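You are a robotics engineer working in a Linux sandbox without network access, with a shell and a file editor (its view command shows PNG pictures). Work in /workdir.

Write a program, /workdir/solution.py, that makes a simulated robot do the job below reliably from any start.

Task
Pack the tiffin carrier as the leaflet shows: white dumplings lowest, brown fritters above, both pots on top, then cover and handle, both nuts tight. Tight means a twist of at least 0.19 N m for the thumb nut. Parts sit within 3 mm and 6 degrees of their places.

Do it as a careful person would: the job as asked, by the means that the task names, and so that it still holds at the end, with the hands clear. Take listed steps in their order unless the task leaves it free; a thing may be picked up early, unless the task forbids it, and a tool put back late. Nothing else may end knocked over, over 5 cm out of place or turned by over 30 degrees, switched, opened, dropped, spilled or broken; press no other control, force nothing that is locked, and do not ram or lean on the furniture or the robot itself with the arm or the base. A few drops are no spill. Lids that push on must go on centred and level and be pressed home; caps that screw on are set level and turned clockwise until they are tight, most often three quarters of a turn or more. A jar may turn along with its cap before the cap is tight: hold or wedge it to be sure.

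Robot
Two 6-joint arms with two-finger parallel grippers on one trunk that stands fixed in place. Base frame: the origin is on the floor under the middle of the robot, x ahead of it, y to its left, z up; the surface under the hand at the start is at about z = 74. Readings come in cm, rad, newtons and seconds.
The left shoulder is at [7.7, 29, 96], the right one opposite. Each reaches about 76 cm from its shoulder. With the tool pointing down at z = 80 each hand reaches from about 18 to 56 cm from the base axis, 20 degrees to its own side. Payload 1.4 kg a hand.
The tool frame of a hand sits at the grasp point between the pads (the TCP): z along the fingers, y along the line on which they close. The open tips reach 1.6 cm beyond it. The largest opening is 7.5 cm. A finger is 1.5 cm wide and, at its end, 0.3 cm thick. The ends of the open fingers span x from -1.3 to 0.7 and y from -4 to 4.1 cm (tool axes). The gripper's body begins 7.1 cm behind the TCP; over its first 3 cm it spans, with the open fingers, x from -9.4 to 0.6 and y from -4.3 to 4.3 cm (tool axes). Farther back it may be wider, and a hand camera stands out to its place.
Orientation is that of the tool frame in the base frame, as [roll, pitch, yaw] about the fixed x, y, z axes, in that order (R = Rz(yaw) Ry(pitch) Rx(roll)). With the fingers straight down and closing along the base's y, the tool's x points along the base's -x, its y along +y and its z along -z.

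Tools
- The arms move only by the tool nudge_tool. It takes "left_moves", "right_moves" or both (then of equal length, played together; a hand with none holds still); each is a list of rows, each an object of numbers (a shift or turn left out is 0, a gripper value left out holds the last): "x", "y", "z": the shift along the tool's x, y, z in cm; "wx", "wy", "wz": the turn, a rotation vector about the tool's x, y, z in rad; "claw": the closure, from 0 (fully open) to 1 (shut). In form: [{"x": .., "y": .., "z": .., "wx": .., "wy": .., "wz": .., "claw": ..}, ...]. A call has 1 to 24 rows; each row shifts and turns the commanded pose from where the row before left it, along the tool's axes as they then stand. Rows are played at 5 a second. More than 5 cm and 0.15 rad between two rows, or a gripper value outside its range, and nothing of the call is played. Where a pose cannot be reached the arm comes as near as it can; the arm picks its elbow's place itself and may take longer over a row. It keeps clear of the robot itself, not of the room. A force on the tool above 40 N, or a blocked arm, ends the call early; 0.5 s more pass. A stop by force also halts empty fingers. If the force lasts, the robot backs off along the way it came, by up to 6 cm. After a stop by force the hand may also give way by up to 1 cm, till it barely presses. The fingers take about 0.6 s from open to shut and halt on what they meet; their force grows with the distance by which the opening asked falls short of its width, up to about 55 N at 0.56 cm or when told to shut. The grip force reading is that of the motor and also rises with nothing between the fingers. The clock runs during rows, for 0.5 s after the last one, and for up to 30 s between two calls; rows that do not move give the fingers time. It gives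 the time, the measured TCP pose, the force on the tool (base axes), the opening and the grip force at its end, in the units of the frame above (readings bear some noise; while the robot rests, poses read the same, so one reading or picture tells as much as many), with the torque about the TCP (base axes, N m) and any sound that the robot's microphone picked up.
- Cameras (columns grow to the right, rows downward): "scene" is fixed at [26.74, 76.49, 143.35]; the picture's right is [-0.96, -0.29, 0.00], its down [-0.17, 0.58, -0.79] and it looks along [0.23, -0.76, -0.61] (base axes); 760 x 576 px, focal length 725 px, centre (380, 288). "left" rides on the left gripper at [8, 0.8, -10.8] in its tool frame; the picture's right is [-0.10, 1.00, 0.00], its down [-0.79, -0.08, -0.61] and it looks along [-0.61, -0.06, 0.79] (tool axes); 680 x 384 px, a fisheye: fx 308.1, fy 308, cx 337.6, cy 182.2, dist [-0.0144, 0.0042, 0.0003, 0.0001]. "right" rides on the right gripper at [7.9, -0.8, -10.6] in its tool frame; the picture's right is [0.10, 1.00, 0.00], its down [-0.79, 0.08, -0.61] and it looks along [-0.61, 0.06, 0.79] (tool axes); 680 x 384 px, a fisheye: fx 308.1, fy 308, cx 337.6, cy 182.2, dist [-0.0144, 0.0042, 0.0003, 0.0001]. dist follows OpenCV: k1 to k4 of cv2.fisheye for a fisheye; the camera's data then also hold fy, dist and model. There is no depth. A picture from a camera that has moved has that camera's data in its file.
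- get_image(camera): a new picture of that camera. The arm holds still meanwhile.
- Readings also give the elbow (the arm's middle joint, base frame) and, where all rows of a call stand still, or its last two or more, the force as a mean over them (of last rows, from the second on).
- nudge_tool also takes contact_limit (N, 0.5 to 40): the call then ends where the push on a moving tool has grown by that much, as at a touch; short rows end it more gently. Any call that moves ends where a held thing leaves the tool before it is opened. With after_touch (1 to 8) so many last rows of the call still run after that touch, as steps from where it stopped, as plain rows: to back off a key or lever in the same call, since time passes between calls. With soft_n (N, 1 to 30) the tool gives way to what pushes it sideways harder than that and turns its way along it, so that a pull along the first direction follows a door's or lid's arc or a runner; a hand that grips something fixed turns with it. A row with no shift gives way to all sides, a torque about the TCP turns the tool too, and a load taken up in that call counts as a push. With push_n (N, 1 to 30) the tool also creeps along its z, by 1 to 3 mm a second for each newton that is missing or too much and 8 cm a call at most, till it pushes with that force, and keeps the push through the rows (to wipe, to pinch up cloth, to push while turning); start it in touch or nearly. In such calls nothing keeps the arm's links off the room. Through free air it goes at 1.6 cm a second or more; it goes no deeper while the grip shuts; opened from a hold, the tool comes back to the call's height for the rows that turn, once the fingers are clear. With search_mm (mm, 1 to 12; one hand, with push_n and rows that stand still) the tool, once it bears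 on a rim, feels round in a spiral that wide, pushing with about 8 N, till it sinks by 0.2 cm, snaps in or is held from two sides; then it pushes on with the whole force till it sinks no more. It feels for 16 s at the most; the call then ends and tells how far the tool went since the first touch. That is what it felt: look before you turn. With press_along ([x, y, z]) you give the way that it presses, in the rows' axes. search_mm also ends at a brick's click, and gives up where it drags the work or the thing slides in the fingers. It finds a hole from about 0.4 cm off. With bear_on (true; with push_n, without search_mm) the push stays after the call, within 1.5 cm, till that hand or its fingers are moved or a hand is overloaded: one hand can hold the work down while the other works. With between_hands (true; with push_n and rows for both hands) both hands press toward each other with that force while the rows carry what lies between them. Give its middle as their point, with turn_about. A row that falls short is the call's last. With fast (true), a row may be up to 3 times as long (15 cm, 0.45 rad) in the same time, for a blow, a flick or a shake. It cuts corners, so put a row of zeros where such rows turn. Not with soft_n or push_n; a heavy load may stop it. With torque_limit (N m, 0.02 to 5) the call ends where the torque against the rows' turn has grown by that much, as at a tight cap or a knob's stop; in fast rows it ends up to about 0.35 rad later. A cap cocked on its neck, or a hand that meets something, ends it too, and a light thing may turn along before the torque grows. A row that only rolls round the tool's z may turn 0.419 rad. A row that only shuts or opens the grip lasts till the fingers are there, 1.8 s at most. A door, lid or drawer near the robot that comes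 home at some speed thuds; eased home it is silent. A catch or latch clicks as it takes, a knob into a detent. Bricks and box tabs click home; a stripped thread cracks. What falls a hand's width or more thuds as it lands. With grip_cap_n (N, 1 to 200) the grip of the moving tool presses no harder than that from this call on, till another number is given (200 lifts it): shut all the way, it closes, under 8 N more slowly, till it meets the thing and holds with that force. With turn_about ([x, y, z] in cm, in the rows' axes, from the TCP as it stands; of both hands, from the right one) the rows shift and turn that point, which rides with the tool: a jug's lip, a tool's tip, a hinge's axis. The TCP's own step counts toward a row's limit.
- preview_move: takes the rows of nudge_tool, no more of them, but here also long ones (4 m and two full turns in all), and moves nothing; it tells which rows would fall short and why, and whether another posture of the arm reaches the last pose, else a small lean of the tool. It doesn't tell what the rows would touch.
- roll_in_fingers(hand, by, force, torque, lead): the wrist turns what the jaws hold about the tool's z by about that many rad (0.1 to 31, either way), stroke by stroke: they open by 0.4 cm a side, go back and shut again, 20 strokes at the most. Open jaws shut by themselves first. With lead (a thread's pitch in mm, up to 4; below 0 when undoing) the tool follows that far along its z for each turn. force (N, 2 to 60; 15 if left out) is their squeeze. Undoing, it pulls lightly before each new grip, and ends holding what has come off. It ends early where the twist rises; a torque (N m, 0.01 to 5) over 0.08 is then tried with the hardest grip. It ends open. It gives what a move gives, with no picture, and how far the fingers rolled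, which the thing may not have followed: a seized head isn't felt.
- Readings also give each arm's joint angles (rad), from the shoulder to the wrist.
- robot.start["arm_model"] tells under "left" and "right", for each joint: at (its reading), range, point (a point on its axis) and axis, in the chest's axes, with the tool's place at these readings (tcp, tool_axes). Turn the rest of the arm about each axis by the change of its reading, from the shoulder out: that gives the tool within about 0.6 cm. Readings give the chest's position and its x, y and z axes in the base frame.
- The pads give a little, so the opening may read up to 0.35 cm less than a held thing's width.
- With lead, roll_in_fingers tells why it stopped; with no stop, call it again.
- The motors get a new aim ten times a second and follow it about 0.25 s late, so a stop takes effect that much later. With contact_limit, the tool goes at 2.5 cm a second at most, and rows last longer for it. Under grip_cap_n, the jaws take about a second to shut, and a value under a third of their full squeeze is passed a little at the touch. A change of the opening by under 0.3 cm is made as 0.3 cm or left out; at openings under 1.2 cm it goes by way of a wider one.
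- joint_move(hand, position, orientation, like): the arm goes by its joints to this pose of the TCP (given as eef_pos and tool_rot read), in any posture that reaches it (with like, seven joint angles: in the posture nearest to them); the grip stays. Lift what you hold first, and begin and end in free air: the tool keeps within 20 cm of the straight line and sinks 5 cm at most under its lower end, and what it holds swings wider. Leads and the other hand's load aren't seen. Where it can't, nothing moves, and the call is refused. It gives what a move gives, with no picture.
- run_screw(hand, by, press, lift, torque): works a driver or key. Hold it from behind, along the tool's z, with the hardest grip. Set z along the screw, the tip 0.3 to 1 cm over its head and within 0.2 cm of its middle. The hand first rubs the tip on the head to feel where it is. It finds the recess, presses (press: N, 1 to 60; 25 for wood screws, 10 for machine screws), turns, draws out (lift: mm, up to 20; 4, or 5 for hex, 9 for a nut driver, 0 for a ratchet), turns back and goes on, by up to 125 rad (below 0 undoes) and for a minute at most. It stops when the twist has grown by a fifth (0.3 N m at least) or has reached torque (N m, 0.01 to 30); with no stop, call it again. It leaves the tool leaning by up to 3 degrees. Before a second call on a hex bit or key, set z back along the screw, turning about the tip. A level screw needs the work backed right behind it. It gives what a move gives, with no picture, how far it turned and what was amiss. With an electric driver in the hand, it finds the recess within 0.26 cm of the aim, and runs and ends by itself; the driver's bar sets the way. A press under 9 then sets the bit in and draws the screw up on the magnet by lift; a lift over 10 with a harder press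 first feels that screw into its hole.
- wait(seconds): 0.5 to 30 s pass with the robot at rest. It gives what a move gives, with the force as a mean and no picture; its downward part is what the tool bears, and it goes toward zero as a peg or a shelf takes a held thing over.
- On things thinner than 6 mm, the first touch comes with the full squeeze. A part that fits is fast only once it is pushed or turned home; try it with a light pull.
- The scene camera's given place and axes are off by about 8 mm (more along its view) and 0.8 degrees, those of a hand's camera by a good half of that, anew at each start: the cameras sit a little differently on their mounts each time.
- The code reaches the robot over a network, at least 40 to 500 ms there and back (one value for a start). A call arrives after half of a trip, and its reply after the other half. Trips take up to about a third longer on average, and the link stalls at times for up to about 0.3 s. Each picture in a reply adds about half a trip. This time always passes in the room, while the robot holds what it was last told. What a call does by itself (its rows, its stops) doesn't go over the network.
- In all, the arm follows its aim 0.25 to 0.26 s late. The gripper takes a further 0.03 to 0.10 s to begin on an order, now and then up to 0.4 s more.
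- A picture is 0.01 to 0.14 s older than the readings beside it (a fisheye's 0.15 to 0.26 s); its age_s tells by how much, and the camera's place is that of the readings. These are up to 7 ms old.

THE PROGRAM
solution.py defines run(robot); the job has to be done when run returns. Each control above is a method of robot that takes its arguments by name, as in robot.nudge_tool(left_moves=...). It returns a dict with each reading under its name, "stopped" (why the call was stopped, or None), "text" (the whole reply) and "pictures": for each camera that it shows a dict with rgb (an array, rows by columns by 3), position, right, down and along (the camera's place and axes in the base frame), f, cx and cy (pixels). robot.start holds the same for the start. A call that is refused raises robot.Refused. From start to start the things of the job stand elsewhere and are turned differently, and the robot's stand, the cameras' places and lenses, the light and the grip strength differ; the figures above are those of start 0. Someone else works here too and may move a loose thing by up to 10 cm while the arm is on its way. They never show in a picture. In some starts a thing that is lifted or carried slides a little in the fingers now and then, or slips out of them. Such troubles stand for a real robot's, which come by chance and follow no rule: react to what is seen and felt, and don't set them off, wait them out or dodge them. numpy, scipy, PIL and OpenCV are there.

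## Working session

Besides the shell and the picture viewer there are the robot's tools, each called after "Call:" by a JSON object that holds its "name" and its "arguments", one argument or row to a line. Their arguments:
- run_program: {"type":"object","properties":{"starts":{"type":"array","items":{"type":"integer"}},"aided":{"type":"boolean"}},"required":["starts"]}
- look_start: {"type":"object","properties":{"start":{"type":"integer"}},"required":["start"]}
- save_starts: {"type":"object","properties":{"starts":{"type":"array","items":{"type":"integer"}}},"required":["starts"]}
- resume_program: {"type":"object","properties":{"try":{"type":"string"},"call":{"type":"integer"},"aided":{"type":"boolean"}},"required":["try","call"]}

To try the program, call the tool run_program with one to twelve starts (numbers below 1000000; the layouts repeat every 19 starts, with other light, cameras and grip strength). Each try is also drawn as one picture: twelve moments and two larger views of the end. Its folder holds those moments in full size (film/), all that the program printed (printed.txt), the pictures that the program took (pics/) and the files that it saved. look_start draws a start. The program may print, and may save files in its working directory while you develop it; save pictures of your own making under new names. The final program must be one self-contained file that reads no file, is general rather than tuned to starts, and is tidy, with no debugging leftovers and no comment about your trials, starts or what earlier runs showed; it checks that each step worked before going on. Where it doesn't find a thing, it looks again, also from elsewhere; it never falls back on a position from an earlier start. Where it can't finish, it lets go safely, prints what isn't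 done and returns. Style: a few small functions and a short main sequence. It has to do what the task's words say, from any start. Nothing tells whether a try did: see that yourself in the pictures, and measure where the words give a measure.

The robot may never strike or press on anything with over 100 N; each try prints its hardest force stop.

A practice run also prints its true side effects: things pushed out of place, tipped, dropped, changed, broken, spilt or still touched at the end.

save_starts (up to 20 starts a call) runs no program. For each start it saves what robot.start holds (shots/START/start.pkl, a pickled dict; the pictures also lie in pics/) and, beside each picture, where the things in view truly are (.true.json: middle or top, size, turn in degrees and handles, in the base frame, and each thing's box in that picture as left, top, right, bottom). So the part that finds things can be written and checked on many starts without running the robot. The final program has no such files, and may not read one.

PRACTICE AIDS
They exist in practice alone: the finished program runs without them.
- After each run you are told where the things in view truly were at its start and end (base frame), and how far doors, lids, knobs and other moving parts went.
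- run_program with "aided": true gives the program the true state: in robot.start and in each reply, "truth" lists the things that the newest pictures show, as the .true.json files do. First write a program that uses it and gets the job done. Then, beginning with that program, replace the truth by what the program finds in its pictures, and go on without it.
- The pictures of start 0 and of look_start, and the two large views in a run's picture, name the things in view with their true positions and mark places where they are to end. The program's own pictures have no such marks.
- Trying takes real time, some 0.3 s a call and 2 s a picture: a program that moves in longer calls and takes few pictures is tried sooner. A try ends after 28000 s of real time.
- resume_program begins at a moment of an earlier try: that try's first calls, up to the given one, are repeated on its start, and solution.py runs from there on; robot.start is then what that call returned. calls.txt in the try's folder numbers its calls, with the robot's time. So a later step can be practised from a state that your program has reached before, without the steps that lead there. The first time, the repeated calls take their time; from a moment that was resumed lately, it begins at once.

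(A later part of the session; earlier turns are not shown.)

```bash
cd /workdir && ls && wc -l src/* && cat tmp/final.sh tmp/mk.sh && ls runs | tail -15
```

```text
old
pics
runs
shots
solution.py
src
start0
tmp
   250 src/a_geometry.py
   220 src/b_edges.py
   116 src/c_calib.py
   158 src/d_arm.py
   292 src/e_plan.py
   180 src/f_find.py
   429 src/g_act.py
   218 src/h_pack.py
   199 src/i_nuts.py
    67 src/m_main.py
    72 src/z_exp.py
  2201 total
#!/bin/bash
cd /workdir; cat src/[a-y]_*.py | grep -v '#D$' > solution.py; python3 -m py_compile solution.py; rm -rf __pycache__; python3 -m pyflakes solution.py 2>/dev/null | head; wc -l solution.py
#!/bin/bash
cd /workdir; cat src/[a-y]_*.py src/z_exp.py ${1:+tmp/$1.py} > solution.py; python3 -m py_compile solution.py; rm -rf __pycache__; python3 -m pyflakes solution.py 2>/dev/null | head
062_start72
062_start74
062_start75
063_start1
063_start10
063_start15
063_start16
063_start17
063_start2
063_start3
063_start4
063_start6
063_start7
063_start8
063_start9
```

```bash
cd /workdir && cat src/a_geometry.py src/b_edges.py
```

```text
"""Packs the three-tier tiffin carrier. Lengths are in cm, in the robot's base frame."""
from collections import Counter
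from contextlib import suppress
from functools import reduce
from itertools import product

import cv2
import numpy as np
from scipy.spatial import cKDTree
from scipy.spatial.transform import Rotation

UP = np.array([0.0, 0.0, 1.0])
ROD = 8.4                       # from the carrier's middle to each rod
BAR = np.array([0, 0, 4.77])    # the middle of the handle's bar


# ---------------------------------------------------------------- geometry

def rot(v):
    return cv2.Rodrigues(np.asarray(v, float))[0]


def rotvec(R):
    return Rotation.from_matrix(R).as_rotvec()


def norm(v):
    return np.linalg.norm(v, axis=-1)


def unit(v):
    return np.asarray(v, float) / (norm(v)[..., None] + 1e-12)


def pose(p=(0, 0, 0), R=np.eye(3)):
    T = np.eye(4)
    T[:3, :3], T[:3, 3] = R, p
    return T


def inv(T):
    return pose(-T[:3, :3].T @ T[:3, 3], T[:3, :3].T)


def apply(T, p):
    return np.asarray(p, float) @ T[:3, :3].T + T[:3, 3]


def step(x):
    """The pose that a shift and a rotation vector stand for."""
    return pose(x[:3], rot(x[3:]))


def twist(T):
    return np.r_[T[:3, 3], rotvec(T[:3, :3])]


def moved(T, shift):
    return pose(shift) @ T


def squared_up(M):
    u, _, vt = np.linalg.svd(M)
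    return u @ vt


def yawed(degrees):
    return rot(UP * np.radians(degrees))


def toward(degrees):
    return yawed(degrees)[:, 0]


def bearing(v):
    return np.degrees(np.arctan2(v[1], v[0]))


def wrap(degrees, period=360):
    return (degrees + period / 2) % period - period / 2


def tilt(T):
    return np.degrees(np.arccos(np.clip(T[2, 2], -1, 1)))


def aim(heading, lean, roll=0.0):
    """Tool axes: the fingers lean from straight down toward a heading and are then rolled."""
    return yawed(heading) @ rot([0, -np.radians(lean), 0]) @ np.diag([-1.0, 1, -1]) @ yawed(roll)


class Chain:
    """An arm's kinematics, with the errors that lie between its motors and its hand."""

    JOINTS = [0, 1, 3, 4, 5, 6]
    FLEX = np.radians([0.04, 0.04, 0.04, 0.4, 0.4, 0.4])    # per N m
    PLAY = np.radians(0.1)
    STIFFNESS = np.array([80, 80, 80, 10, 10, 10.0])        # of the motors, N m per rad
    STRETCHED = np.radians(30)                              # the least bend of the elbow
    TIP = np.array([0.03, 0.05, -0.2])                      # the pads' middle in the tool frame

    def __init__(self, start, side):
        model = start["arm_model"][side]
        chest = pose(start["chest position"], squared_up(np.array(start["chest axes"]).T))
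        self.at = np.array(model["at"])[self.JOINTS]
        self.limits = np.array(model["range"])[self.JOINTS]
        self.points = apply(chest, np.array(model["point"])[self.JOINTS])
        self.axes = unit(np.array(model["axis"])[self.JOINTS] @ chest[:3, :3].T)
        self.home = chest @ pose(model["tcp"], squared_up(np.array(model["tool_axes"]).T))
        self.base = self.points[0]
        self.camera = inv(read_pose(start, side)) @ camera_pose(start["pictures"][side])
        self.errors = np.zeros(15)      # joint offsets, shift of the base, camera mount
        self.level = np.eye(4)          # sets the arm's own frame upright on the table
        self.white = np.full(3, 200.0)  # the colour of paper in its camera
        self.mass, self.centre = 0.0, np.zeros(3)   # of the load: kg, and its place in the tool frame

    def links(self, q):
        """The tool's pose, and a point on each joint's axis and its direction."""
        R, t, points, axes = np.eye(3), np.zeros(3), [], []
        for p, a, angle in zip(self.points, self.axes, q - self.at):
            points.append(R @ p + t)
            axes.append(R @ a)
            R = R @ rot(a * angle)
            t = points[-1] - R @ p
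        return pose(t, R) @ self.home, np.array(points), np.array(axes)

    def fk(self, q):
        return self.links(q)[0]

    def limbs(self, q):
        """Points along the forearm and the wrist."""
        T, points, _ = self.links(q)
        return np.linspace(points[2:], np.r_[points[3:], [apply(T, [-4.4, 0, -12])]], 5).reshape(-1, 3)

    def ik(self, T, q=None):
        """The motor angles at which the tool reads T, or None."""
        if q is None:
            swing = np.radians(bearing(T[:3, 3] - self.base)) * self.axes[0][2]
            q = np.array([swing, 0.7, 1.2, 0.5, 1.57, 0.0])
        weight = np.array([1, 1, 1, 20, 20, 20.0])
        for _ in range(30):
            now, points, axes = self.links(q)
            miss = weight * np.r_[T[:3, 3] - now[:3, 3], rotvec(T[:3, :3] @ now[:3, :3].T)]
            if np.abs(miss).max() < 0.003:
                return q
            J = np.c_[np.cross(axes, now[:3, 3] - points), axes].T * weight[:, None]
            change = np.linalg.solve(J.T @ J + 0.05 * np.eye(6), J.T @ miss)
            q = np.clip(q + change / max(1, np.abs(change).max() / 0.5), *self.limits.T)
        return None

    @staticmethod
    def torque(links, mass, place, last=5):
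        """The torque of a weight on each joint."""
        return -0.0981 * mass * (np.cross(place - links[1], UP) * links[2]).sum(1) * (np.arange(6) <= last)

    def sag(self, q):
        """How far the arm's weight and its load bend each joint beyond its motor."""
        T, points, _ = links = self.links(q)
        weights = [(1.2, points[1:3].mean(0), 1), (1.0, points[2:4].mean(0), 2), (0.5, points[4], 3),
                   (0.9, apply(T, [-4, 0, -12])), (self.mass, apply(T, self.centre))]
        torque = sum(self.torque(links, *weight) for weight in weights)
        return self.FLEX * torque + self.PLAY * np.tanh(torque / 0.02)

    def droop(self, q, mass=None):
        """How far the load, or another mass in its place, turns each motor from its command."""
        links = self.links(q)
        return self.torque(links, self.mass if mass is None else mass, apply(links[0], self.centre)) / self.STIFFNESS

    def flange(self, bent):
        return self.level @ moved(self.fk(bent + self.errors[:6]), self.errors[6:9])

    def hand(self, bent):
        """The true pose of the grasp point at these link angles."""
        return self.flange(bent) @ pose(Chain.TIP)

    def eye(self, bent):
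        """The true pose of the hand's camera, and how it follows the joints and the errors."""
        T, points, axes = self.links(bent + self.errors[:6])
        T = T @ self.camera @ step(self.errors[9:])
        R = T[:3, :3]
        joints = np.c_[np.cross(axes, T[:3, 3] - points) @ R, axes @ R].T
        return self.level @ moved(T, self.errors[6:9]), np.c_[joints, np.r_[R.T, np.zeros((3, 3))], np.eye(6)]

    def motors(self, T, near=None):
        """The motor angles that bring the true grasp point to T, or None."""
        q = self.ik(moved(inv(self.level) @ T @ pose(-Chain.TIP), -self.errors[6:9]),
                    None if near is None else near + self.errors[:6])
        if q is None:
            return None
        q = q - self.errors[:6]
        q = q - self.sag(q)
        return q if q[2] > self.STRETCHED and np.all((q > self.limits[:, 0]) & (q < self.limits[:, 1])) else None


def read_pose(reply, side):
    return pose(reply[side + "_eef_pos"], Rotation.from_euler("xyz", reply[side + "_tool_rot"]).as_matrix())


def camera_pose(picture):
    return pose(picture["position"], squared_up(np.array([picture[k] for k in ("right", "down", "along")]).T))


class View:
    """A picture of a hand's fisheye camera, and where it was taken from."""

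    def __init__(self, picture, chain, bent, opening):
        self.rgb, self.chain, self.bent, self.opening = picture["rgb"], chain, bent, opening
        self.f, self.centre, self.k = picture["f"], np.array([picture["cx"], picture["cy"]]), picture["dist"]
        self.slack = np.zeros(6)
        self.update()
        self.mask = self.clear()
        lab = cv2.cvtColor(cv2.GaussianBlur(self.rgb.astype(np.float32) / 255, (0, 0), 0.6), cv2.COLOR_RGB2Lab)
        self.tones = np.dstack([lab[..., 0], 1.5 * cv2.GaussianBlur(lab[..., 1:], (0, 0), 0.6)])

    def update(self):
        self.T, self.jacobian = self.chain.eye(self.bent + self.slack)
        self.hand = self.chain.hand(self.bent + self.slack)

    def bend(self, angle):
        k, s = self.k, angle * angle
        return angle * (1 + s * (k[0] + s * (k[1] + s * (k[2] + s * k[3]))))

    def lens(self, p):
        r = np.hypot(p[..., 0], p[..., 1]) + 1e-9
        return self.centre + p[..., :2] * (self.f * self.bend(np.arctan2(r, p[..., 2])) / r)[..., None]

    def pixel(self, p):
        return self.lens(apply(inv(self.T), p))

    def ray(self, pixel):
        d = (np.asarray(pixel, float) - self.centre) / self.f
        r = norm(d) + 1e-9
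        angle = r
        for _ in range(4):
            angle = angle + r - self.bend(angle)
        d = np.concatenate([d * (np.sin(angle) / r)[..., None], np.cos(angle)[..., None]], -1)
        return d @ self.T[:3, :3].T

    def clear(self):
        """Mask of the pixels that show the room, not the hand."""
        mask = np.zeros(self.rgb.shape[:2], np.uint8)
        cv2.circle(mask, tuple(self.centre.round().astype(int)), int(1.07 * self.f), 1, -1)
        y = self.opening / 2
        solids = [[(0.7, s * (y - 0.1), 1.7), (0.7, s * (y + 0.4), 1.7), (-0.6, s * (y - 0.1), 1.7),
                   (0.7, s * (y + 2.3), -3.6), (0.7, s * (y + 2.3), -8), (-8, s * (y - 0.1), -8)] for s in (1, -1)]
        solids.append([(x, y, z) for x in (0.7, -2) for y in (-4.6, 0, 4.6) for z in (-4.8, -12)])
        for solid in solids:
            corners = self.pixel(apply(self.hand, solid))
            cv2.fillConvexPoly(mask, cv2.convexHull(corners.round().astype(np.int32)), 0)
        return mask


# ---------------------------------------------------------------- outlines of the things
# An outline has one row a point: place, tangent, and the sign of its edge (0: either way).

def ring(r, z, at=(0, 0), n=48, arc=(0, 360), sign=0):
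    a = np.radians(arc[0] + (np.arange(n) + 0.5) / n * (arc[1] - arc[0]))
    out = np.c_[np.cos(a), np.sin(a), 0 * a]
    return np.c_[[*at, z] + r * out, np.cross(UP, out), np.full(n, sign)]


def stroke(a, b, n=4, sign=0):
    a, b = np.array(a, float), np.array(b, float)
    return np.c_[a + (np.arange(n)[:, None] + 0.5) / n * (b - a), np.tile(unit(b - a), (n, 1)), np.full(n, sign)]


def facing(outline, eye, slope=0.0):
    """The part of a level outline whose outer side, rising inward by a slope, is turned to the eye."""
    normal = np.cross(outline[:, 3:6], UP) + slope * UP
    return outline[(normal * unit(eye - outline[:, :3])).sum(1) > 0.05]


def flanks(a, b, r, eye, n=4, sign=0):
    """The two edges of a round bar."""
    lines = np.r_[stroke(a, b, n, sign), stroke(b, a, n, sign)]
    sight = np.cross(lines[:, 3:6], eye - lines[:, :3])
    slant = np.minimum(r / norm(sight), 1)[:, None]
    lines[:, :3] += r * (np.sqrt(1 - slant ** 2) * unit(sight) + slant * unit(np.cross(sight, lines[:, 3:6])))
    return lines


def placed(T, shape, eye):
    """The outline of a thing that stands at T."""
    o = shape(apply(inv(T), eye))
    return np.c_[apply(T, o[:, :3]), o[:, 3:6] @ T[:3, :3].T, o[:, 6]]


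def both(outline):
    """An outline, and the same turned half round."""
    return np.r_[outline, outline * [-1, -1, 1, -1, -1, 1, 1]]


def in_sight(points, eye, r, low, high, hollow=False):
    """Which points a cylinder round the z axis does not hide; one may look into a hollow one from above."""
    d = eye - points
    a, b, c = (d[:, :2] ** 2).sum(1), (points[:, :2] * d[:, :2]).sum(1), (points[:, :2] ** 2).sum(1) - r * r
    root = np.sqrt(np.maximum(b * b - a * c, 0))
    t = np.clip(np.array([-b - root, -b + root]) / a, 0, 1)
    z = (points[:, 2] + t * d[:, 2])[int(hollow):]
    return (t[0] == t[1]) | (z.max(0) < low) | (z.min(0) > high)


def past(outline, eye, *cylinder):
    return outline[in_sight(outline[:, :3], eye, *cylinder)]


def lugs(z, half=1.1, end=9.52, corner=1.0):
    x = end - corner
    return both(np.r_[stroke([7.2, -half, z], [x, -half, z]), stroke([x, half, z], [7.2, half, z]),
                      ring(corner, z, (x, corner - half), 4, (-90, 0)), ring(corner, z, (x, half - corner), 4, (0, 90)),
                      stroke([end, -0.4, z], [end, 0.4, z], 2)])


def eyelets(top, low, eye):
    return np.r_[lugs(top), facing(lugs(low), eye), both(ring(0.38, top, (ROD, 0), 12))]


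def clipped(outline):
    """A disc's edge without the stretches where its lugs join it."""
    return outline[abs(outline[:, 1]) > 1.5]


def tier_outline(eye):
    return np.r_[ring(6.76, 4.55, n=72), facing(ring(7.08, 4.36, n=72), eye, 1), facing(ring(7, 0.05, n=72), eye),
                 flanks([0, 0, 0.4], [0, 0, 4.2], 6.99, eye, 6), past(eyelets(3.72, 3.33, eye), eye, 7.05, 0, 4.55)]


def rods_outline(eye):
    return np.concatenate([flanks([x, 0, low], [x, 0, high], r, eye, n)
                           for x in (ROD, -ROD) for low, high, r, n in ((1, 15.6, 0.26, 36), (15.8, 16.7, 0.2, 4))])


def carrier_outline(eye):
    return np.r_[clipped(ring(7.06, 0.6, n=72)), lugs(0.6, 1.27, 9.52, 0.8), rods_outline(eye)]


def cover_outline(eye):
    return np.r_[clipped(ring(7, 0.56, n=72)), facing(clipped(ring(7.03, 0.08, n=72)), eye), eyelets(0.4, 0, eye),
                 ring(1.035, 2.35, n=16), facing(ring(1.035, 1.28, n=16), eye), flanks([0, 0, 1.4], [0, 0, 2.2], 1.05, eye, 2)]


def handle_outline(eye):
    def feet(z):
        corners = [(6.8, 1.15), (6.8, 1.6), (3.6, 1.6), (3.6, -1.6), (6.8, -1.6), (6.8, -1.15)]
        return both(np.concatenate([stroke([*a, z], [*b, z], n) for a, b, n in zip(corners, corners[1:], (2, 5, 6, 5, 2))]))
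    bow = [(4.57, 0.6), (4.38, 2.1), (4.19, 3.6), (3.93, 4.46), (3.1, 4.74)]
    bows = [flanks([s * a, 0, b], [s * c, 0, d], 0.38, eye, 3) for (a, b), (c, d) in zip(bow, bow[1:]) for s in (1, -1)]
    end = ring(0.74, 2.6 * np.sign(eye[0]), (BAR[2], 0), 12)[:, [2, 1, 0, 5, 4, 3, 6]]
    o = np.concatenate([eyelets(0.46, 0, eye), feet(0.41), facing(feet(0), eye), *bows])
    o = o[in_sight(np.roll(o[:, :3] - BAR, -1, 1), np.roll(eye - BAR, -1), 0.8, -2.6, 2.6)]
    return np.r_[o, end, flanks(BAR - [2.6, 0, 0], BAR + [2.6, 0, 0], 0.775, eye, 10)]


def drum(r, low, high, eye, n=32):
    ends = [ring(r, z, n=n) if open_to_view else facing(ring(r, z, n=n), eye)
            for z, open_to_view in ((high, eye[2] > high), (low, eye[2] < low))]
    return np.concatenate(ends + [flanks([0, 0, low], [0, 0, high], r, eye, 2)])


def pot_outline(eye):
    return np.r_[drum(2.44, 2.7, 3.57, eye), facing(ring(2.35, 0.1, n=16), eye), flanks([0, 0, 0.2], [0, 0, 2.4], 2.35, eye)]


def nut_outline(eye):
    """Seen nearly edge on, its faces give no edges of their own."""
    above, below = np.array([eye[2] - 1.7, 0.58 - eye[2]]) > 0.2 * norm(eye[:2])
    top, middle, bottom = (ring(r, z, n=n) if whole else facing(ring(r, z, n=n), eye)
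                           for r, z, n, whole in ((1.31, 1.7, 32, above), (1.31, 0.58, 32, below), (0.785, 0, 20, below)))
    inner = np.r_[bottom, flanks([0, 0, 0.03], [0, 0, 0.48], 0.785, eye, 5), ring(0.28, 1.71 * above, n=8 * (above | below))]
    return np.r_[top, middle, flanks([0, 0, 0.58], [0, 0, 1.7], 1.31, eye, 3), past(inner, eye, 1.31, 0.58, 1.7)]


def ball_outline(eye):
    sight = eye - [0, 0, 1.65]
    slant = 1.77 / norm(sight)
    R = Rotation.align_vectors([sight], [UP])[0].as_matrix()
    o = ring(1.77 * np.sqrt(1 - slant ** 2), 1.77 * slant, n=40)
    return np.c_[o[:, :3] @ R.T + [0, 0, 1.65], o[:, 3:6] @ R.T, o[:, 6]]


# ---------------------------------------------------------------- fitting outlines to edges

def sample(image, pixel):
    flat = pixel.reshape(-1, pixel.shape[-2], 2).astype(np.float32)
    return cv2.remap(image, flat, None, cv2.INTER_LINEAR).reshape(pixel.shape[:-1] + image.shape[2:])


def edges(view, points, tangents, signs, reach):
    """For points of an outline: pixel, normal, offset of the best edge along it, and its strength.

    A sign of +1 asks for an edge that is brighter on the outline's left side, seen from the camera."""
    at = view.pixel(points)
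    along = unit(view.pixel(points + 0.01 * tangents) - at)
    normal = np.c_[along[:, 1], -along[:, 0]]
    steps = np.arange(-reach - 1, reach + 1.01, 0.5)
    line = at[:, None] + steps[:, None] * normal[:, None]
    profile = sum(sample(view.tones, line + k * along[:, None]) for k in (-1, 0, 1)) / 3
    slope = profile[:, 2:] - profile[:, :-2]
    power = np.where(signs[:, None] == 0, norm(slope), np.maximum(0, slope[..., 0] * signs[:, None]))
    middle, offsets = power[:, 1:-1], steps[2:-2]
    peaks = (middle >= power[:, :-2]) & (middle >= power[:, 2:])
    best = (peaks * np.sqrt(middle) * np.exp(-(offsets / reach) ** 2)).argmax(1)
    a, b, c = (power[np.arange(len(at)), best + k] for k in (0, 1, 2))
    offset = offsets[best] + 0.5 * np.clip((a - c) / (2 * (a - 2 * b + c) - 1e-6), -0.5, 0.5)
    return at, normal, offset, b * peaks[np.arange(len(at)), best]


def trace(shape, T, view, reach):
    """Offsets of the edges near an outline at T, their strengths, and how they follow the pose."""
    o = shape(apply(inv(T), view.T[:3, 3]))
    if not len(o):
        return np.zeros(0), np.zeros(0), np.zeros((0, 6))
    points = apply(T, o[:, :3])
    at, normal, offset, strength = edges(view, points, o[:, 3:6] @ T[:3, :3].T, o[:, 6], reach)
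    slope = np.stack([((view.pixel(points + 1e-3 * e) - at) * normal).sum(1) / 1e-3 for e in T[:3, :3].T], 1)
    shown = sample(view.mask, at[None])[0] == 1
    return offset[shown], strength[shown], np.c_[slope, np.cross(o[:, :3], slope)][shown]


def leeway(shifts, turns):
    """How far a pose may lie from a guess: along its axes in cm, and about them in degrees. Each column is a motion."""
    return np.diag(np.r_[np.ones(3) * shifts, np.ones(3) * np.radians(turns)])


def hinge(point, axis, degrees):
    """The motion of turning about an axis through a point."""
    return np.radians(degrees) * np.r_[np.cross(point, axis), axis]


def fit(shape, guess, views, spread, reaches=(8, 5, 3, 2, 2), start=None):
    """The pose near a guess that lays an outline on the views' edges, and the share of it that finds one."""
    T, prior = guess if start is None else start, np.linalg.inv(spread @ spread.T)
    for reach in reaches:
        offset, strength, J = map(np.concatenate, zip(*(trace(shape, T, view, reach) for view in views)))
        x, away = np.zeros(6), twist(inv(guess) @ T)
        for _ in range(6):
            weight = np.clip(strength / 4 - 0.3, 0, 1) / (1 + ((offset - J @ x) / (0.3 * reach)) ** 2) * 4 / reach ** 2
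            x = np.linalg.solve(J.T @ (J * weight[:, None]) + prior, J.T @ (weight * offset) - prior @ away)
        T = T @ step(x)
    return T, ((abs(offset - J @ x) < 1) & (strength > 2.5)).sum() / max(len(offset), 20)


def search(shape, guess, views, spread, enough=0.75, tries=16, reaches=(12, 8, 5, 3, 2, 2)):
    """The best of fits from several starts: far round the guess, and close round the best so far."""
    found, dice = fit(shape, guess, views, spread, reaches), np.random.default_rng(0)
    for k in range(1, tries):
        if found[1] > enough:
            break
        away = spread @ dice.normal(size=spread.shape[1])
        start = found[0] @ step(0.4 * away) if k % 3 == 0 else guess @ step(away)
        found = max(found, fit(shape, guess, views, spread, reaches[2 * (k % 3 != 1):], start), key=lambda f: f[1])
    return found


def support(shape, T, views):
    """How clear the edges along an outline are."""
    offset, strength, _ = map(np.concatenate, zip(*(trace(shape, T, view, 2) for view in views)))
    return ((abs(offset) < 1) * np.minimum(strength / 8, 1)).sum() / max(len(offset), 20)


def by_lugs(shape, T, views, span):
    """Turns a round part by up to so many degrees, to where its lugs fit best."""
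    def ends(eye):
        o = shape(eye)
        return o[norm(o[:, :2]) > 7.3]

    turns = {a: fit(ends, T @ pose(R=yawed(a)), views, leeway(0.04, (0.2, 0.2, 1)), (5, 3, 2))[0]
             for a in range(-span, span + 1, 2)}
    turn = max(turns, key=lambda a: support(ends, turns[a], views) - 0.05 * abs(a) / span)
    return fit(shape, turns[turn], views, leeway(0.1, 1), (3, 2, 2))
```

```bash
cd /workdir && cat src/e_plan.py src/f_find.py
```

```text
# ---------------------------------------------------------------- the things and how to hold them

TABLE, TRAY, BOARD = 74.0, 74.8, 75.2   # heights of their tops
CELL = 0.25
GRID = np.float32(np.dstack(np.meshgrid(np.arange(16, 86, CELL), np.arange(-72, 52, CELL), indexing="ij")))
TIPS, LUG = 16.95, 15.85                # heights over the carrier's foot: the rods' tips, the handle's lugs
TURNS = np.array([pose(R=yawed(a)) for a in range(0, 360, 5)])
LEANS = range(12, 53, 4)
CORNER = np.array([0.6, 0, 1.6])        # the lowest corner of a leaning finger, in the tool frame


def round_grip(low, lean):
    """A grip across an upright cylinder, with the fingers down to a height."""
    return pose([max(lean - 30, 0) / 100, 0, low], aim(0, lean)) @ pose(-CORNER)


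def round_grips(low, leans=LEANS):
    return TURNS[:, None] @ np.array([round_grip(low, lean) for lean in leans])


def disc_grips(height, leans):
    """Grips across a disc that may lie any way."""
    return TURNS[:, None] @ np.array([pose(height * UP, aim(0, lean)) @ pose([-0.2, 0, -1]) for lean in leans])


def pot_grips():
    """Grips across the lid: from above, and from those sides from which only a fallen pot is taken."""
    return np.concatenate([round_grips(2.4, range(0, 85, 4)), disc_grips(3.0, [*range(-140, -43, 8), *range(92, 141, 8)])], 1)


def wall_grips():
    return TURNS[:, None] @ np.array([pose([6.88, 0, 2.5 + max(lean - 44, 0) / 22], aim(side, lean)) @ pose(-CORNER)
                                      for side in (-90, 90) for lean in range(24, 69, 4)])


def bar_grips():
    """Grips across the handle's bar, near that end of it which the camera is over."""
    def grip(heading, lean, side):
        z = aim(heading, lean)[:, 2]
        y = side * unit(np.cross(z, [1, 0, 0]))
        return pose(BAR + [1.5 * side, 0, 0], np.c_[np.cross(y, z), y, z]) @ pose([0.6, 0, -0.3])
    return np.array([[grip(a, lean, side) for side in (-1, 1) for lean in LEANS] for a in range(0, 360, 5)])


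class Kind:
    """What all things of one sort have in common."""

    def __init__(self, name, count, outline, size, leans=(), mass=0, grips=None, width=0, force=200, under=None, spot=None):
        self.name, self.count, self.outline = name, count, outline
        self.radius, self.height = size
        self.leans = leans          # how far it may be found tilted
        self.mass, self.grips, self.width, self.force = mass, grips, width, force
        self.under, self.lugged = under, under is not None      # the height of its lugs' underside
        self.soft = outline is ball_outline
        self.spot = spot            # seen from above: height, and bounds of log(red/green) and log(green/blue)
        eyes = [[0, 1, 99.0]] + [60 * toward(a) + [0, 0, 5] for a in (0, 90, 180, 270)]
        cloud = np.concatenate([outline(np.array(eye))[:, :3] for eye in eyes])
        self.cloud = cloud[np.unique((cloud / 0.35).round(), axis=0, return_index=True)[1]]


CARRIER = Kind("carrier", 1, carrier_outline, (7, 0.6), under=0)
FOUR = Kind("four-well tier", 2, tier_outline, (7, 4.55), (10,), 0.2, wall_grips(), 0.2, under=3.33)
TWO = Kind("two-well tier", 1, tier_outline, (7, 4.55), (10,), 0.2, wall_grips(), 0.2, under=3.33)
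COVER = Kind("cover", 1, cover_outline, (7, 0.6), (10,), 0.1, round_grips(1.35, range(12, 65, 4)), 2.1, under=0)
HANDLE = Kind("handle", 1, handle_outline, (3, 5.5), (), 0.08, bar_grips(), 1.45, under=0)
DUMPLING = Kind("dumpling", 4, ball_outline, (1.75, 3.3), (), 0.02, round_grips(0.85), 3.2,
                spot=(1.3, (-0.02, 0.03), (0.08, 0.14)))
FRITTER = Kind("fritter", 4, ball_outline, (1.75, 3.3), (), 0.02, round_grips(0.85), 3.2,
               spot=(1.3, (0.36, 0.38), (0.6, 0.75)))
POT = Kind("pot", 2, pot_outline, (2.4, 3.6), (28, 90), 0.05, pot_grips(), 4.85, 30,
           spot=(3.2, (0.5, -0.15), (1.5, 0.2)))
NUT = Kind("nut", 2, nut_outline, (1.3, 1.7), (45, 90, 180), 0.02, disc_grips(1.12, range(-176, 181, 4)), 2.55,
           spot=(0.7, (0.04, 0.42), (0.36, 1.8)))


WELLS = {FOUR: np.array([(x, y, 0.35) for x in (-2.47, 2.47) for y in (-2.47, 2.47)]),
         TWO: np.array([(-3.35, 0, 0.35), (3.35, 0, 0.35)])}
RINGS = {FOUR: 2.15, TWO: 2.75}     # the radius of their wells


class Thing:
    """A thing of the job. It lies loose, or it rides on a holder: an arm, the carrier or a tier."""

    def __init__(self, kind, T):
        self.kind = kind
        self.put(T)

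    def put(self, T, holder=None):
        self.holder, self.local = holder, inv(holder.T) @ T if holder else T

    @property
    def T(self):
        return self.holder.T @ self.local if self.holder else self.local

    @property
    def middle(self):
        return apply(self.T, self.kind.height / 2 * UP)

    @property
    def cloud(self):
        return apply(self.T, self.kind.cloud)


class Scene:
    """The two arms and the things of the job."""

    def __init__(self, robot):
        self.arms = self.left, self.right = Arm(robot, "left"), Arm(robot, "right")
        self.things, self.carrier, self.leaflet = [], None, np.zeros((0, 3))
        self.doubts = []    # things that were seen too poorly to be counted
        self.floor = np.full(GRID.shape[:2], BOARD)
        self.aside = 0      # how far aside of their usual places the hands look about

    def other(self, arm):
        return self.left if arm is self.right else self.right

    def on(self, holder, *kinds):
        return [t for t in self.things if t.holder is holder and (t.kind in kinds or not kinds)]

    def held(self, arm):
        return next(iter(self.on(arm)), None)

    def stack(self):
        """The carrier and the parts on its rods, from below."""
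        return [self.carrier] + sorted(self.on(self.carrier, FOUR, TWO, COVER, HANDLE), key=lambda t: t.T[2, 3])

    def missing(self, kind):
        return kind.count - sum(t.kind is kind for t in self.things)

    def is_new(self, thing):
        """Whether a thing is one of those still missing, and not a known one seen anew."""
        return self.missing(thing.kind) and all(norm(t.middle - thing.middle) > 1.4 * min(t.kind.radius, thing.kind.radius)
                                                for t in self.things if t.kind.lugged == thing.kind.lugged)

    def obstacles(self, but=None):
        return np.concatenate([self.leaflet] + [t.cloud for t in self.things if t is not but])

    def ground(self, points):
        cells = np.clip((points[..., :2] - GRID[0, 0]) / CELL + 0.5, 0, np.array(self.floor.shape) - 1).astype(int)
        return self.floor[cells[..., 0], cells[..., 1]]


# ---------------------------------------------------------------- choosing grips

HAND = np.array([(x, y, z) for x in np.linspace(-9.4, 0.6, 5) for y in (-4.5, 0, 4.5) for z in range(-22, -6, 3)]
                + [(x * (2.8 - z), y, z) for x in (0, -0.65) for y in (-2, 2) for z in (-4, -1.5, 1.5)]
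                + [(8.5 + x, y, -11.5 + z) for x in (-1.3, 1.3) for y in (-1.8, 1.8) for z in (-1.3, 1.3)])


def strain(arm, T):
    """The cost of tool poses: it grows toward the arm's limits and is infinite beyond them."""
    chain, camera, heel = arm.chain, T @ [8, 0, -11, 1], T @ HEEL
    stand = np.maximum((23 - camera[..., 0]) * (camera[..., 2] < 95), 21 - heel[..., 0]).clip(0) / 3
    balked = sum(3.0 * (norm(heel - place) < 7) for place in arm.balks)
    T = inv(chain.level) @ T
    z = T[..., :3, 2]
    wrist = (T @ [-4.4, 0, -16.5, 1])[..., :3] - chain.base - chain.errors[6:9]
    out = unit(wrist * [1, 1, 0])
    side = np.cross(UP, out)
    ahead = unit(np.cross(z, side))
    down = np.cross(side, ahead)
    fourth = wrist - 7.37 * down - 2.0 * out - 4.1 * UP
    span = norm(fourth)
    forearm = np.arctan2(fourth[..., 2], (fourth * out).sum(-1)) - np.arccos(np.clip((span - 62 / span) / 50.4, 0, 1))
    pitch = np.degrees(forearm - np.arctan2(down[..., 2], (down * out).sum(-1))) - 13.7
    roll = np.degrees(np.arccos(np.clip(-(T[..., :3, 0] * ahead).sum(-1), -1, 1)))
    yaw = np.degrees(np.arcsin(np.clip((z * side).sum(-1), -1, 1)))
    loads = np.array([np.maximum(span - 42, 0) / 8.7, np.maximum(30 - span, 0) / 12,
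                      pitch / 82, yaw / 68, roll / 110, stand]) ** 4
    return np.where(loads.max(0) < 1, loads.sum(0) + balked, np.inf)


def hand_room(arm, T, points, opening=None):
    """The least distance of points from the hand at T; without an opening the fingers don't count."""
    local = np.float32((points - T[..., None, :3, 3]) @ T[..., :3, :3])
    x, y, z = local[..., 0], abs(local[..., 1]), local[..., 2]
    lens = apply(arm.chain.camera @ step(arm.chain.errors[9:]), [0, 0, -1])
    body = reduce(np.maximum, [x - 0.6, -9.4 - x, y - 4.5, z + 7.1, -22 - z])
    bracket = reduce(np.maximum, [x - 7.5, -x, y - 2, z + 11.8, -16 - z])
    room = reduce(np.minimum, [body, bracket, norm(local - lens) - 1.9])
    if opening is not None:
        thick = np.interp(z, [-7.1, -3.4, -0.9, 1.6], [2.4, 1.75, 0.7, 0.3])
        room = np.minimum(room, reduce(np.maximum, [z - 1.6, -7.1 - z, x - 0.6, 0.84 * (0.646 * z - 1.81 - x),
                                                    opening / 2 - y, y - opening / 2 - thick]))
    return room.min(-1, initial=9)


def clearance(scene, T, opening):
    """How far the hand at T stays above the table, the boards and the tray."""
    fingers = [(x, opening / 2 + y, z) for y in (-0.6, 0.4) for z in (1.6, 0.3, -1.2) for x in (0.6, 0.646 * z - 1.81)]
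    camera = ring(1.75, 1.9, (8.6, -11.5), 12)[:, [0, 2, 1]]
    half = np.r_[fingers, camera, [(-9.4, 4.5, -7.1), (0.6, 4.5, -7.1)]]
    points = np.r_[half, half * [1, -1, 1]] @ np.swapaxes(T[..., :3, :3], -1, -2) + T[..., None, :3, 3]
    return (points[..., 2] - scene.ground(points)).min(-1)


def reach_costs(scene, arm, hands, opening, rises=(0, 4)):
    """The cost of poses for a hand that comes and leaves from above; it may stay a little high of them."""
    cost = sum(strain(arm, pose(UP * rise) @ hands) for rise in rises) / len(rises)
    within = np.isfinite(cost)
    lack = np.maximum(0.2 - clearance(scene, hands[within], opening), 0)
    cost[within] += np.where(lack < 0.55, 2 * lack, np.inf)
    return cost


def hand_costs(scene, arm, part, T, grips, opening, rises=(0, 4)):
    """The cost of grips on a part at T, with the other things round it."""
    hands, obstacles = T @ grips, scene.obstacles(part)
    cost = reach_costs(scene, arm, hands, opening, rises) + 1 + grips[..., 2, 2]
    near, own = obstacles[norm(obstacles - T[:3, 3]) < 27], apply(T, part.kind.cloud)
    within = np.argwhere(np.isfinite(cost))
    for k in range(0, len(within), 40):
        k = tuple(within[k:k + 40].T)
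        room = np.min([hand_room(arm, pose(UP * rise) @ hands[k], near, opening) for rise in rises]
                      + [hand_room(arm, hands[k], own)], 0)
        cost[k] += np.where(room > 0.05, 0.25 / np.maximum(room, 0.05), np.inf)
    if part.kind in WELLS:
        cost[abs(grips[..., 1, 3]) < 2.8] = np.inf      # not at the lugs
    return cost


def gape(part):
    """How far the fingers open to take a thing."""
    kind = part.kind
    return kind.width + (2.4 if kind.lugged else 1.0 if isinstance(part.holder, Thing) else 1.8)


def alike(kind, cost):
    """For each grip, the least cost among the grips that are the same on this thing."""
    if not kind.lugged:
        return np.broadcast_to(cost.min(0), cost.shape)
    twin = np.roll(cost, 36, 0)
    return np.minimum(cost, np.roll(twin, len(LEANS), 1) if kind is HANDLE else twin)


def best(cost):
    return np.unravel_index(cost.argmin(), cost.shape)


def hover(hand):
    """Where a hand stands to look at a thing before it takes it."""
    return moved(hand @ pose([0, 0, -2]), 4 * UP)


def elbow_room(scene, *hands):
    """The least distance between one arm's limbs and the other's hand, with the hands at these poses."""
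    angles = [arm.chain.motors(T) for arm, T in zip(scene.arms, hands)]
    if any(q is None for q in angles):
        return -np.inf
    limbs = [arm.chain.limbs(q) for arm, q in zip(scene.arms, angles)]
    return min(cKDTree(points).query(apply(T, HAND))[0].min() for points, T in zip(limbs, hands[::-1]))


def meeting(scene, kind, give, take):
    """The cost, both hands' grips, and the place in the air for passing a tier from the left to the right."""
    grips = kind.grips.reshape(-1, 4, 4)
    give, take = give.ravel(), take.ravel()
    lefts, rights = (np.argsort(cost)[:min(120, np.isfinite(cost).sum())] for cost in (give, take))
    if not len(lefts) or not len(rights):
        return [np.inf]
    away = {(x, y, 83): norm(scene.carrier.T[:2, 3] - (x, y)) for x in (30, 34, 38, 42) for y in (-16, -8, 0, 8, 16)}
    places = np.array([pose(spot) @ turn for spot in away if away[spot] > 22 for turn in TURNS[::2]])
    hands = [places @ grips[k, None] for k in (lefts, rights)]
    left, right = (np.float32(strain(arm, T) + np.where((T @ [0, 0, -20, 1])[..., 1] * side > 8, 0, np.inf))
                   for arm, T, side in zip(scene.arms, hands, (1, -1)))
    room = np.array([hand_room(scene.left, grips[lefts], np.r_[apply(H, HAND), apply(hover(H), HAND)], 2) for H in grips[rights]])
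    pairs = np.where(room > 4, 2 / np.maximum(room - 3, 1), np.inf).T + give[lefts, None] + take[rights]
    options, way = [], [np.inf]
    for k in range(len(places)):
        cost = pairs + left[:, k, None] + right[:, k]
        options.append((cost.min(), grips[lefts[best(cost)[0]]], grips[rights[best(cost)[1]]], places[k]))
    for cost, one, two, place in sorted(options, key=lambda option: option[0])[:120]:
        if cost < way[0]:
            cost += 0.4 * max(9 - elbow_room(scene, place @ one, hover(place @ two)), 0)
            way = min(way, [cost, one, two, place], key=lambda option: option[0])
    return way


def free_spots(scene, part):
    """Flat and free places on the boards and the tray that both arms reach well, or one of them."""
    lugged, floor, square = part.kind.lugged, scene.floor, np.ones((29, 29))
    flat = ((cv2.erode(floor, square) == cv2.dilate(floor, square)) & (floor > (TRAY if lugged else TABLE)))[::4, ::4]
    spots = np.dstack([GRID, floor])[::4, ::4][flat]
    spots = spots[cKDTree(scene.obstacles(part)[:, :2]).query(spots[:, :2])[0] > (8.2 if lugged else 6.5)]
    chosen = []
    for arms, count in (scene.arms, 6), ([scene.left], 9), ([scene.right], 12):
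        for spot in sorted(spots, key=lambda p: max(abs(norm((p - arm.chain.base)[:2]) - 42) for arm in arms)):
            if len(chosen) < count and all(norm(spot - other) > 5 for other in chosen):
                chosen.append(spot)
    return chosen


# ---------------------------------------------------------------- finding the things

def from_above(views, z, feature, glare=1.0):
    """A feature of the pictures, mapped onto a level. Near and steep views count most."""
    points = np.dstack([GRID, np.full(GRID.shape[:2], z, np.float32)])
    total, weights = 0, 1e-4
    for view in [view for view in views if view.T[2, 2] < -0.4]:
        pixel, sight = view.pixel(points).astype(np.float32), (view.T[:3, 3] - points).astype(np.float32)
        rgb, shown = cv2.remap(view.rgb, pixel, None, cv2.INTER_LINEAR), cv2.remap(view.mask, pixel, None, cv2.INTER_NEAREST)
        weight = shown * (30 * sight[..., 2] / (sight ** 2).sum(-1)) ** 4 * np.where(rgb[..., 1] > 245, glare, 1)
        total, weights = total + weight[..., None] * feature(np.log(rgb / view.chain.white + 0.03)), weights + weight
    return np.float32(total / weights[..., None])


def grain(logs):
    """How clear an edge is at each place, as a vector at twice the angle of its normal."""
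    dx, dy = (cv2.Sobel(logs, -1, *order) for order in ((0, 1), (1, 0)))
    xx, yy, xy = (cv2.GaussianBlur(p.sum(-1), (0, 0), 0.8) for p in (dx * dx, dy * dy, dx * dy))
    return np.dstack([xx - yy, 2 * xy]) / (xx + yy + 0.3)[..., None]


def by_edges(views, kind, level):
    """How well a thing's level edges match at each place, and at which yaw."""
    z = 0.45 if kind is HANDLE else kind.height
    o = kind.outline(np.array([0, 1, 99.0]))
    o = o[(abs(o[:, 2] - z) < 0.3) & (abs(o[:, 5]) < 0.1) & (norm(o[:, :2]) > 3)]
    field, scores = from_above(views, level + z, grain), []
    yaws = np.arange(0, 180, 6 if kind is HANDLE else 30)
    for yaw in yaws:
        cells = tuple((o[:, :3] @ yawed(yaw)[:2].T / CELL + 40.5).astype(int).T)
        angle, kernel = 2 * np.radians(bearing(o[:, 3:6].T) + yaw + 90), np.zeros((81, 81, 2), np.float32)
        np.add.at(kernel, cells, np.c_[np.cos(angle), np.sin(angle)] / len(o))
        scores.append(sum(cv2.filter2D(field[..., k], -1, cv2.GaussianBlur(kernel[..., k], (0, 0), 1)) for k in (0, 1)))
    return np.max(scores, 0), yaws[np.argmax(scores, 0)]


def coloured(views, z, low, high, glare=0.03):
    """How much of each place has a colour within bounds of log(red/green) and log(green/blue)."""
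    def likeness(logs):
        colour = -np.diff(logs)
        return np.clip(0.5 + np.minimum(colour - low, high - colour).min(-1, keepdims=True) / 0.06, 0, 1)
    return from_above(views, z, likeness, glare)[..., 0]


def by_colour(views, kind, level):
    """How much each place looks like a spot of a thing's colour and size."""
    z, low, high = kind.spot
    away = norm(np.dstack(np.mgrid[-16:17, -16:17])) * CELL / kind.radius
    spot, rim = away < 0.9, (away > 1.2) & (away < 1.6)
    likeness = coloured(views, level + z, low, high, 1 if kind is DUMPLING else 0.03)
    score = cv2.filter2D(likeness, -1, spot / spot.sum() - rim / rim.sum())
    return score, 0 * score


def floor_map(views):
    """The height of the table, its two boards and the tray at each place."""
    floor, table = np.full(GRID.shape[:2], TABLE), coloured(views, TRAY, (-0.3, -0.02), (-0.1, 0.2))
    offsets, yaws = np.dstack(np.mgrid[-90:91, -90:91]) * CELL, np.arange(-18, 19, 1.5)

    def inside(points, yaw, half):
        return np.clip((half - abs(points @ yawed(yaw)[:2, :2])).min(-1) / CELL + 0.5, 0, 1)

    for count, top, half, colour in ((2, BOARD, (15, 14.3), [(0.1, -0.03), (0.34, 0.2)]),
                                     (1, TRAY, (6.5, 13), [(-0.5, 0.25), (-0.12, 0.9)])):
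        field = coloured(views, top, *colour) - table
        score = np.array([cv2.filter2D(field, -1, inside(offsets, yaw, half)) for yaw in yaws])
        for _ in range(count):
            k, *cell = best(-score)
            points = GRID - GRID[tuple(cell)]
            floor[inside(points, yaws[k], half) > 0.5] = BOARD
            floor[inside(points, yaws[k], np.array(half) - 0.7) > 0.5] = top
            score[:, norm(points) < 35] = -np.inf
    return floor


def nearest(views, point, count=5):
    """The views that show a point best."""
    def worth(view):
        sight = view.T[:3, 3] - point
        around = view.pixel(point + ring(1.5, 0, n=8)[:, :3])
        return sample(view.mask, around[None]).mean() * np.sqrt(max(unit(sight)[2], 0)) / norm(sight)
    views = sorted(views, key=worth, reverse=True)[:count]
    return [view for view in views if worth(view) >= 0.55 * worth(views[0])]


def size_up(kind, guess, views):
    """The pose of a thing that lies near a guess in any attitude, and the share of its outline that fits."""
    middle = pose(kind.height / 2 * UP)
    centre = (guess @ middle)[:3, 3]
    views = nearest(views, centre)
    spread = leeway(0.7, (3, 3, 5) if kind.lugged else 0.1 if kind.soft else (12, 12, 0.1))
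    T, share = search(kind.outline, guess, views, spread, tries=5)
    for lean in kind.leans:
        for heading in range(0, 360, 45 if lean < 180 else 120) if share < 0.8 or kind is NUT else ():
            R = rot(np.radians(lean) * toward(heading)) @ guess[:3, :3]
            for back in (0, 2) if kind is POT and lean == 90 else (0,):     # a lying pot is spotted by its lid
                start = pose(centre - back * R[:, 2], R) @ inv(middle)
                T, share = max((T, share), search(kind.outline, start, views, spread, tries=2), key=lambda f: f[1])
    return by_lugs(kind.outline, T, views, 90) if kind.radius == 7 and share > 0.3 else (T, share)


def wells_outline(kind, eye):
    return past(np.concatenate([ring(RINGS[kind], 1, well[:2], 20) for well in WELLS[kind]]),
                eye, 6.9, 0, 4.55, True)


def sightings(views, kind, count, level=BOARD, doubts=None):
    """Things that the views show at the likeliest places for a kind, each with its merit; poor fits go to doubts."""
    score, yaw = (by_colour if kind.spot else by_edges)(views, kind, level)
    for _ in range(count):
        cell = best(-score)
        if score[cell] < (0.06 if kind is POT else 0.2):
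            break
        T, share = size_up(kind, pose([*GRID[cell], level], yawed(yaw[cell])), views)
        print('   seen',kind.name,GRID[cell],round(score[cell],2),T[:3,3],round(tilt(T)),round(share,2))  #D
        if share > (0.5 if kind in WELLS else 0.58):
            kinds = [kind] if kind not in WELLS else WELLS
            sort = max(kinds, key=lambda k: k not in WELLS or support(lambda eye: wells_outline(k, eye), T,
                                                                       nearest(views, T[:3, 3])))
            yield share + score[cell] * (1 if kind.spot else 0.5), Thing(sort, T)
        elif share > 0.3 and doubts is not None and kind not in WELLS:
            doubts.append(Thing(kind, T))
        score[norm(GRID - GRID[cell]) < 1.4 * kind.radius] = 0


def take_stock(scene, views):
    """Finds all things that are not yet packed."""
    scene.things = [t for t in scene.things if t.holder or t is scene.carrier]
    seen, scene.doubts = [], []
    for kinds in (FOUR, TWO), (COVER,), (HANDLE,), (DUMPLING,), (FRITTER,), (POT,), (NUT,):
        wanted = sum(scene.missing(kind) for kind in kinds)
        if wanted:
            seen += sightings(views, kinds[0], wanted + 3, BOARD, scene.doubts)
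    for _, new in sorted(seen, key=lambda found: -found[0]):
        if scene.is_new(new):
            scene.things.append(new)


def vacancy(tier, well, views):
    """How clearly the far side of a well shows, which a thing in it would hide."""
    def clarity(r, z):
        def arc(eye):
            away = bearing(well - eye)
            return past(ring(r, z, well[:2], 20, (away - 40, away + 40)), eye, 6.9, 0, 4.6, True)
        return support(arc, fit(arc, tier.T, views, leeway((0.08, 0.08, 0.05), 0.01), (3, 2))[0], views)
    return (clarity(RINGS[tier.kind] - 0.25, well[2]) + clarity(RINGS[tier.kind], 1)) / 2


def contents(tier, kind, views, places):
    """The things of a kind that lie in a tier near some places, the clearest first."""
    def outline(eye):
        o = kind.outline(eye)
        return o[in_sight(o[:, :3] + place, eye + place, 7, 0, 4.7, True) & (o[:, 2] > 1.2 * kind.soft)]

    wells, found, kept = WELLS[tier.kind], [], []
    vacancies = np.array([vacancy(tier, well, views) for well in wells])
    for place in places:
        spread = leeway((0.3, 0.3, 0.01), 0.1) if kind.soft else leeway((0.4, 0.4, 0.1), (5, 5, 0.1))
        T = search(outline, tier.T @ pose(place), views, spread, 0.6, 4, (6, 4, 3, 2, 2))[0]
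        place = apply(inv(tier.T), T[:3, 3])
        doubt = max(vacancies[norm(wells - place) < 1.9], default=0.45)
        if norm(place[:2]) < 7.1 - kind.radius:
            found.append((support(outline, T, views) - max(doubt, 0.25), Thing(kind, T)))
    for merit, thing in sorted(found, key=lambda f: -f[0]):
        if merit > 0.15 and all(norm(thing.middle - other.middle) > 1.8 * kind.radius for other in kept):
            print('   inside',apply(inv(tier.T),thing.T[:3,3]),round(tilt(inv(tier.T)@thing.T),1),round(merit,2),vacancies)  #D
            kept.append(thing)
    return kept


def find_carrier(scene, views):
    """Finds the carrier again by the topmost part on it."""
    carrier, top = scene.carrier, scene.stack()[-1]
    seen = [thing.T for _, thing in sightings(views, top.kind, 4, top.T[2, 3])]
    T = min((T for T in seen if abs(T[2, 3] - top.T[2, 3]) < 0.8), key=lambda T: norm(T[:3, 3] - top.T[:3, 3]), default=None)
    if T is not None and norm(T[:3, 3] - top.T[:3, 3]) < 12.5:
        turn = wrap(bearing(T[:3, 0]) - bearing(carrier.T[:3, 0]), 180)
        carrier.put(pose([*T[:2, 3], TABLE], yawed(turn) @ carrier.T[:3, :3]))
```

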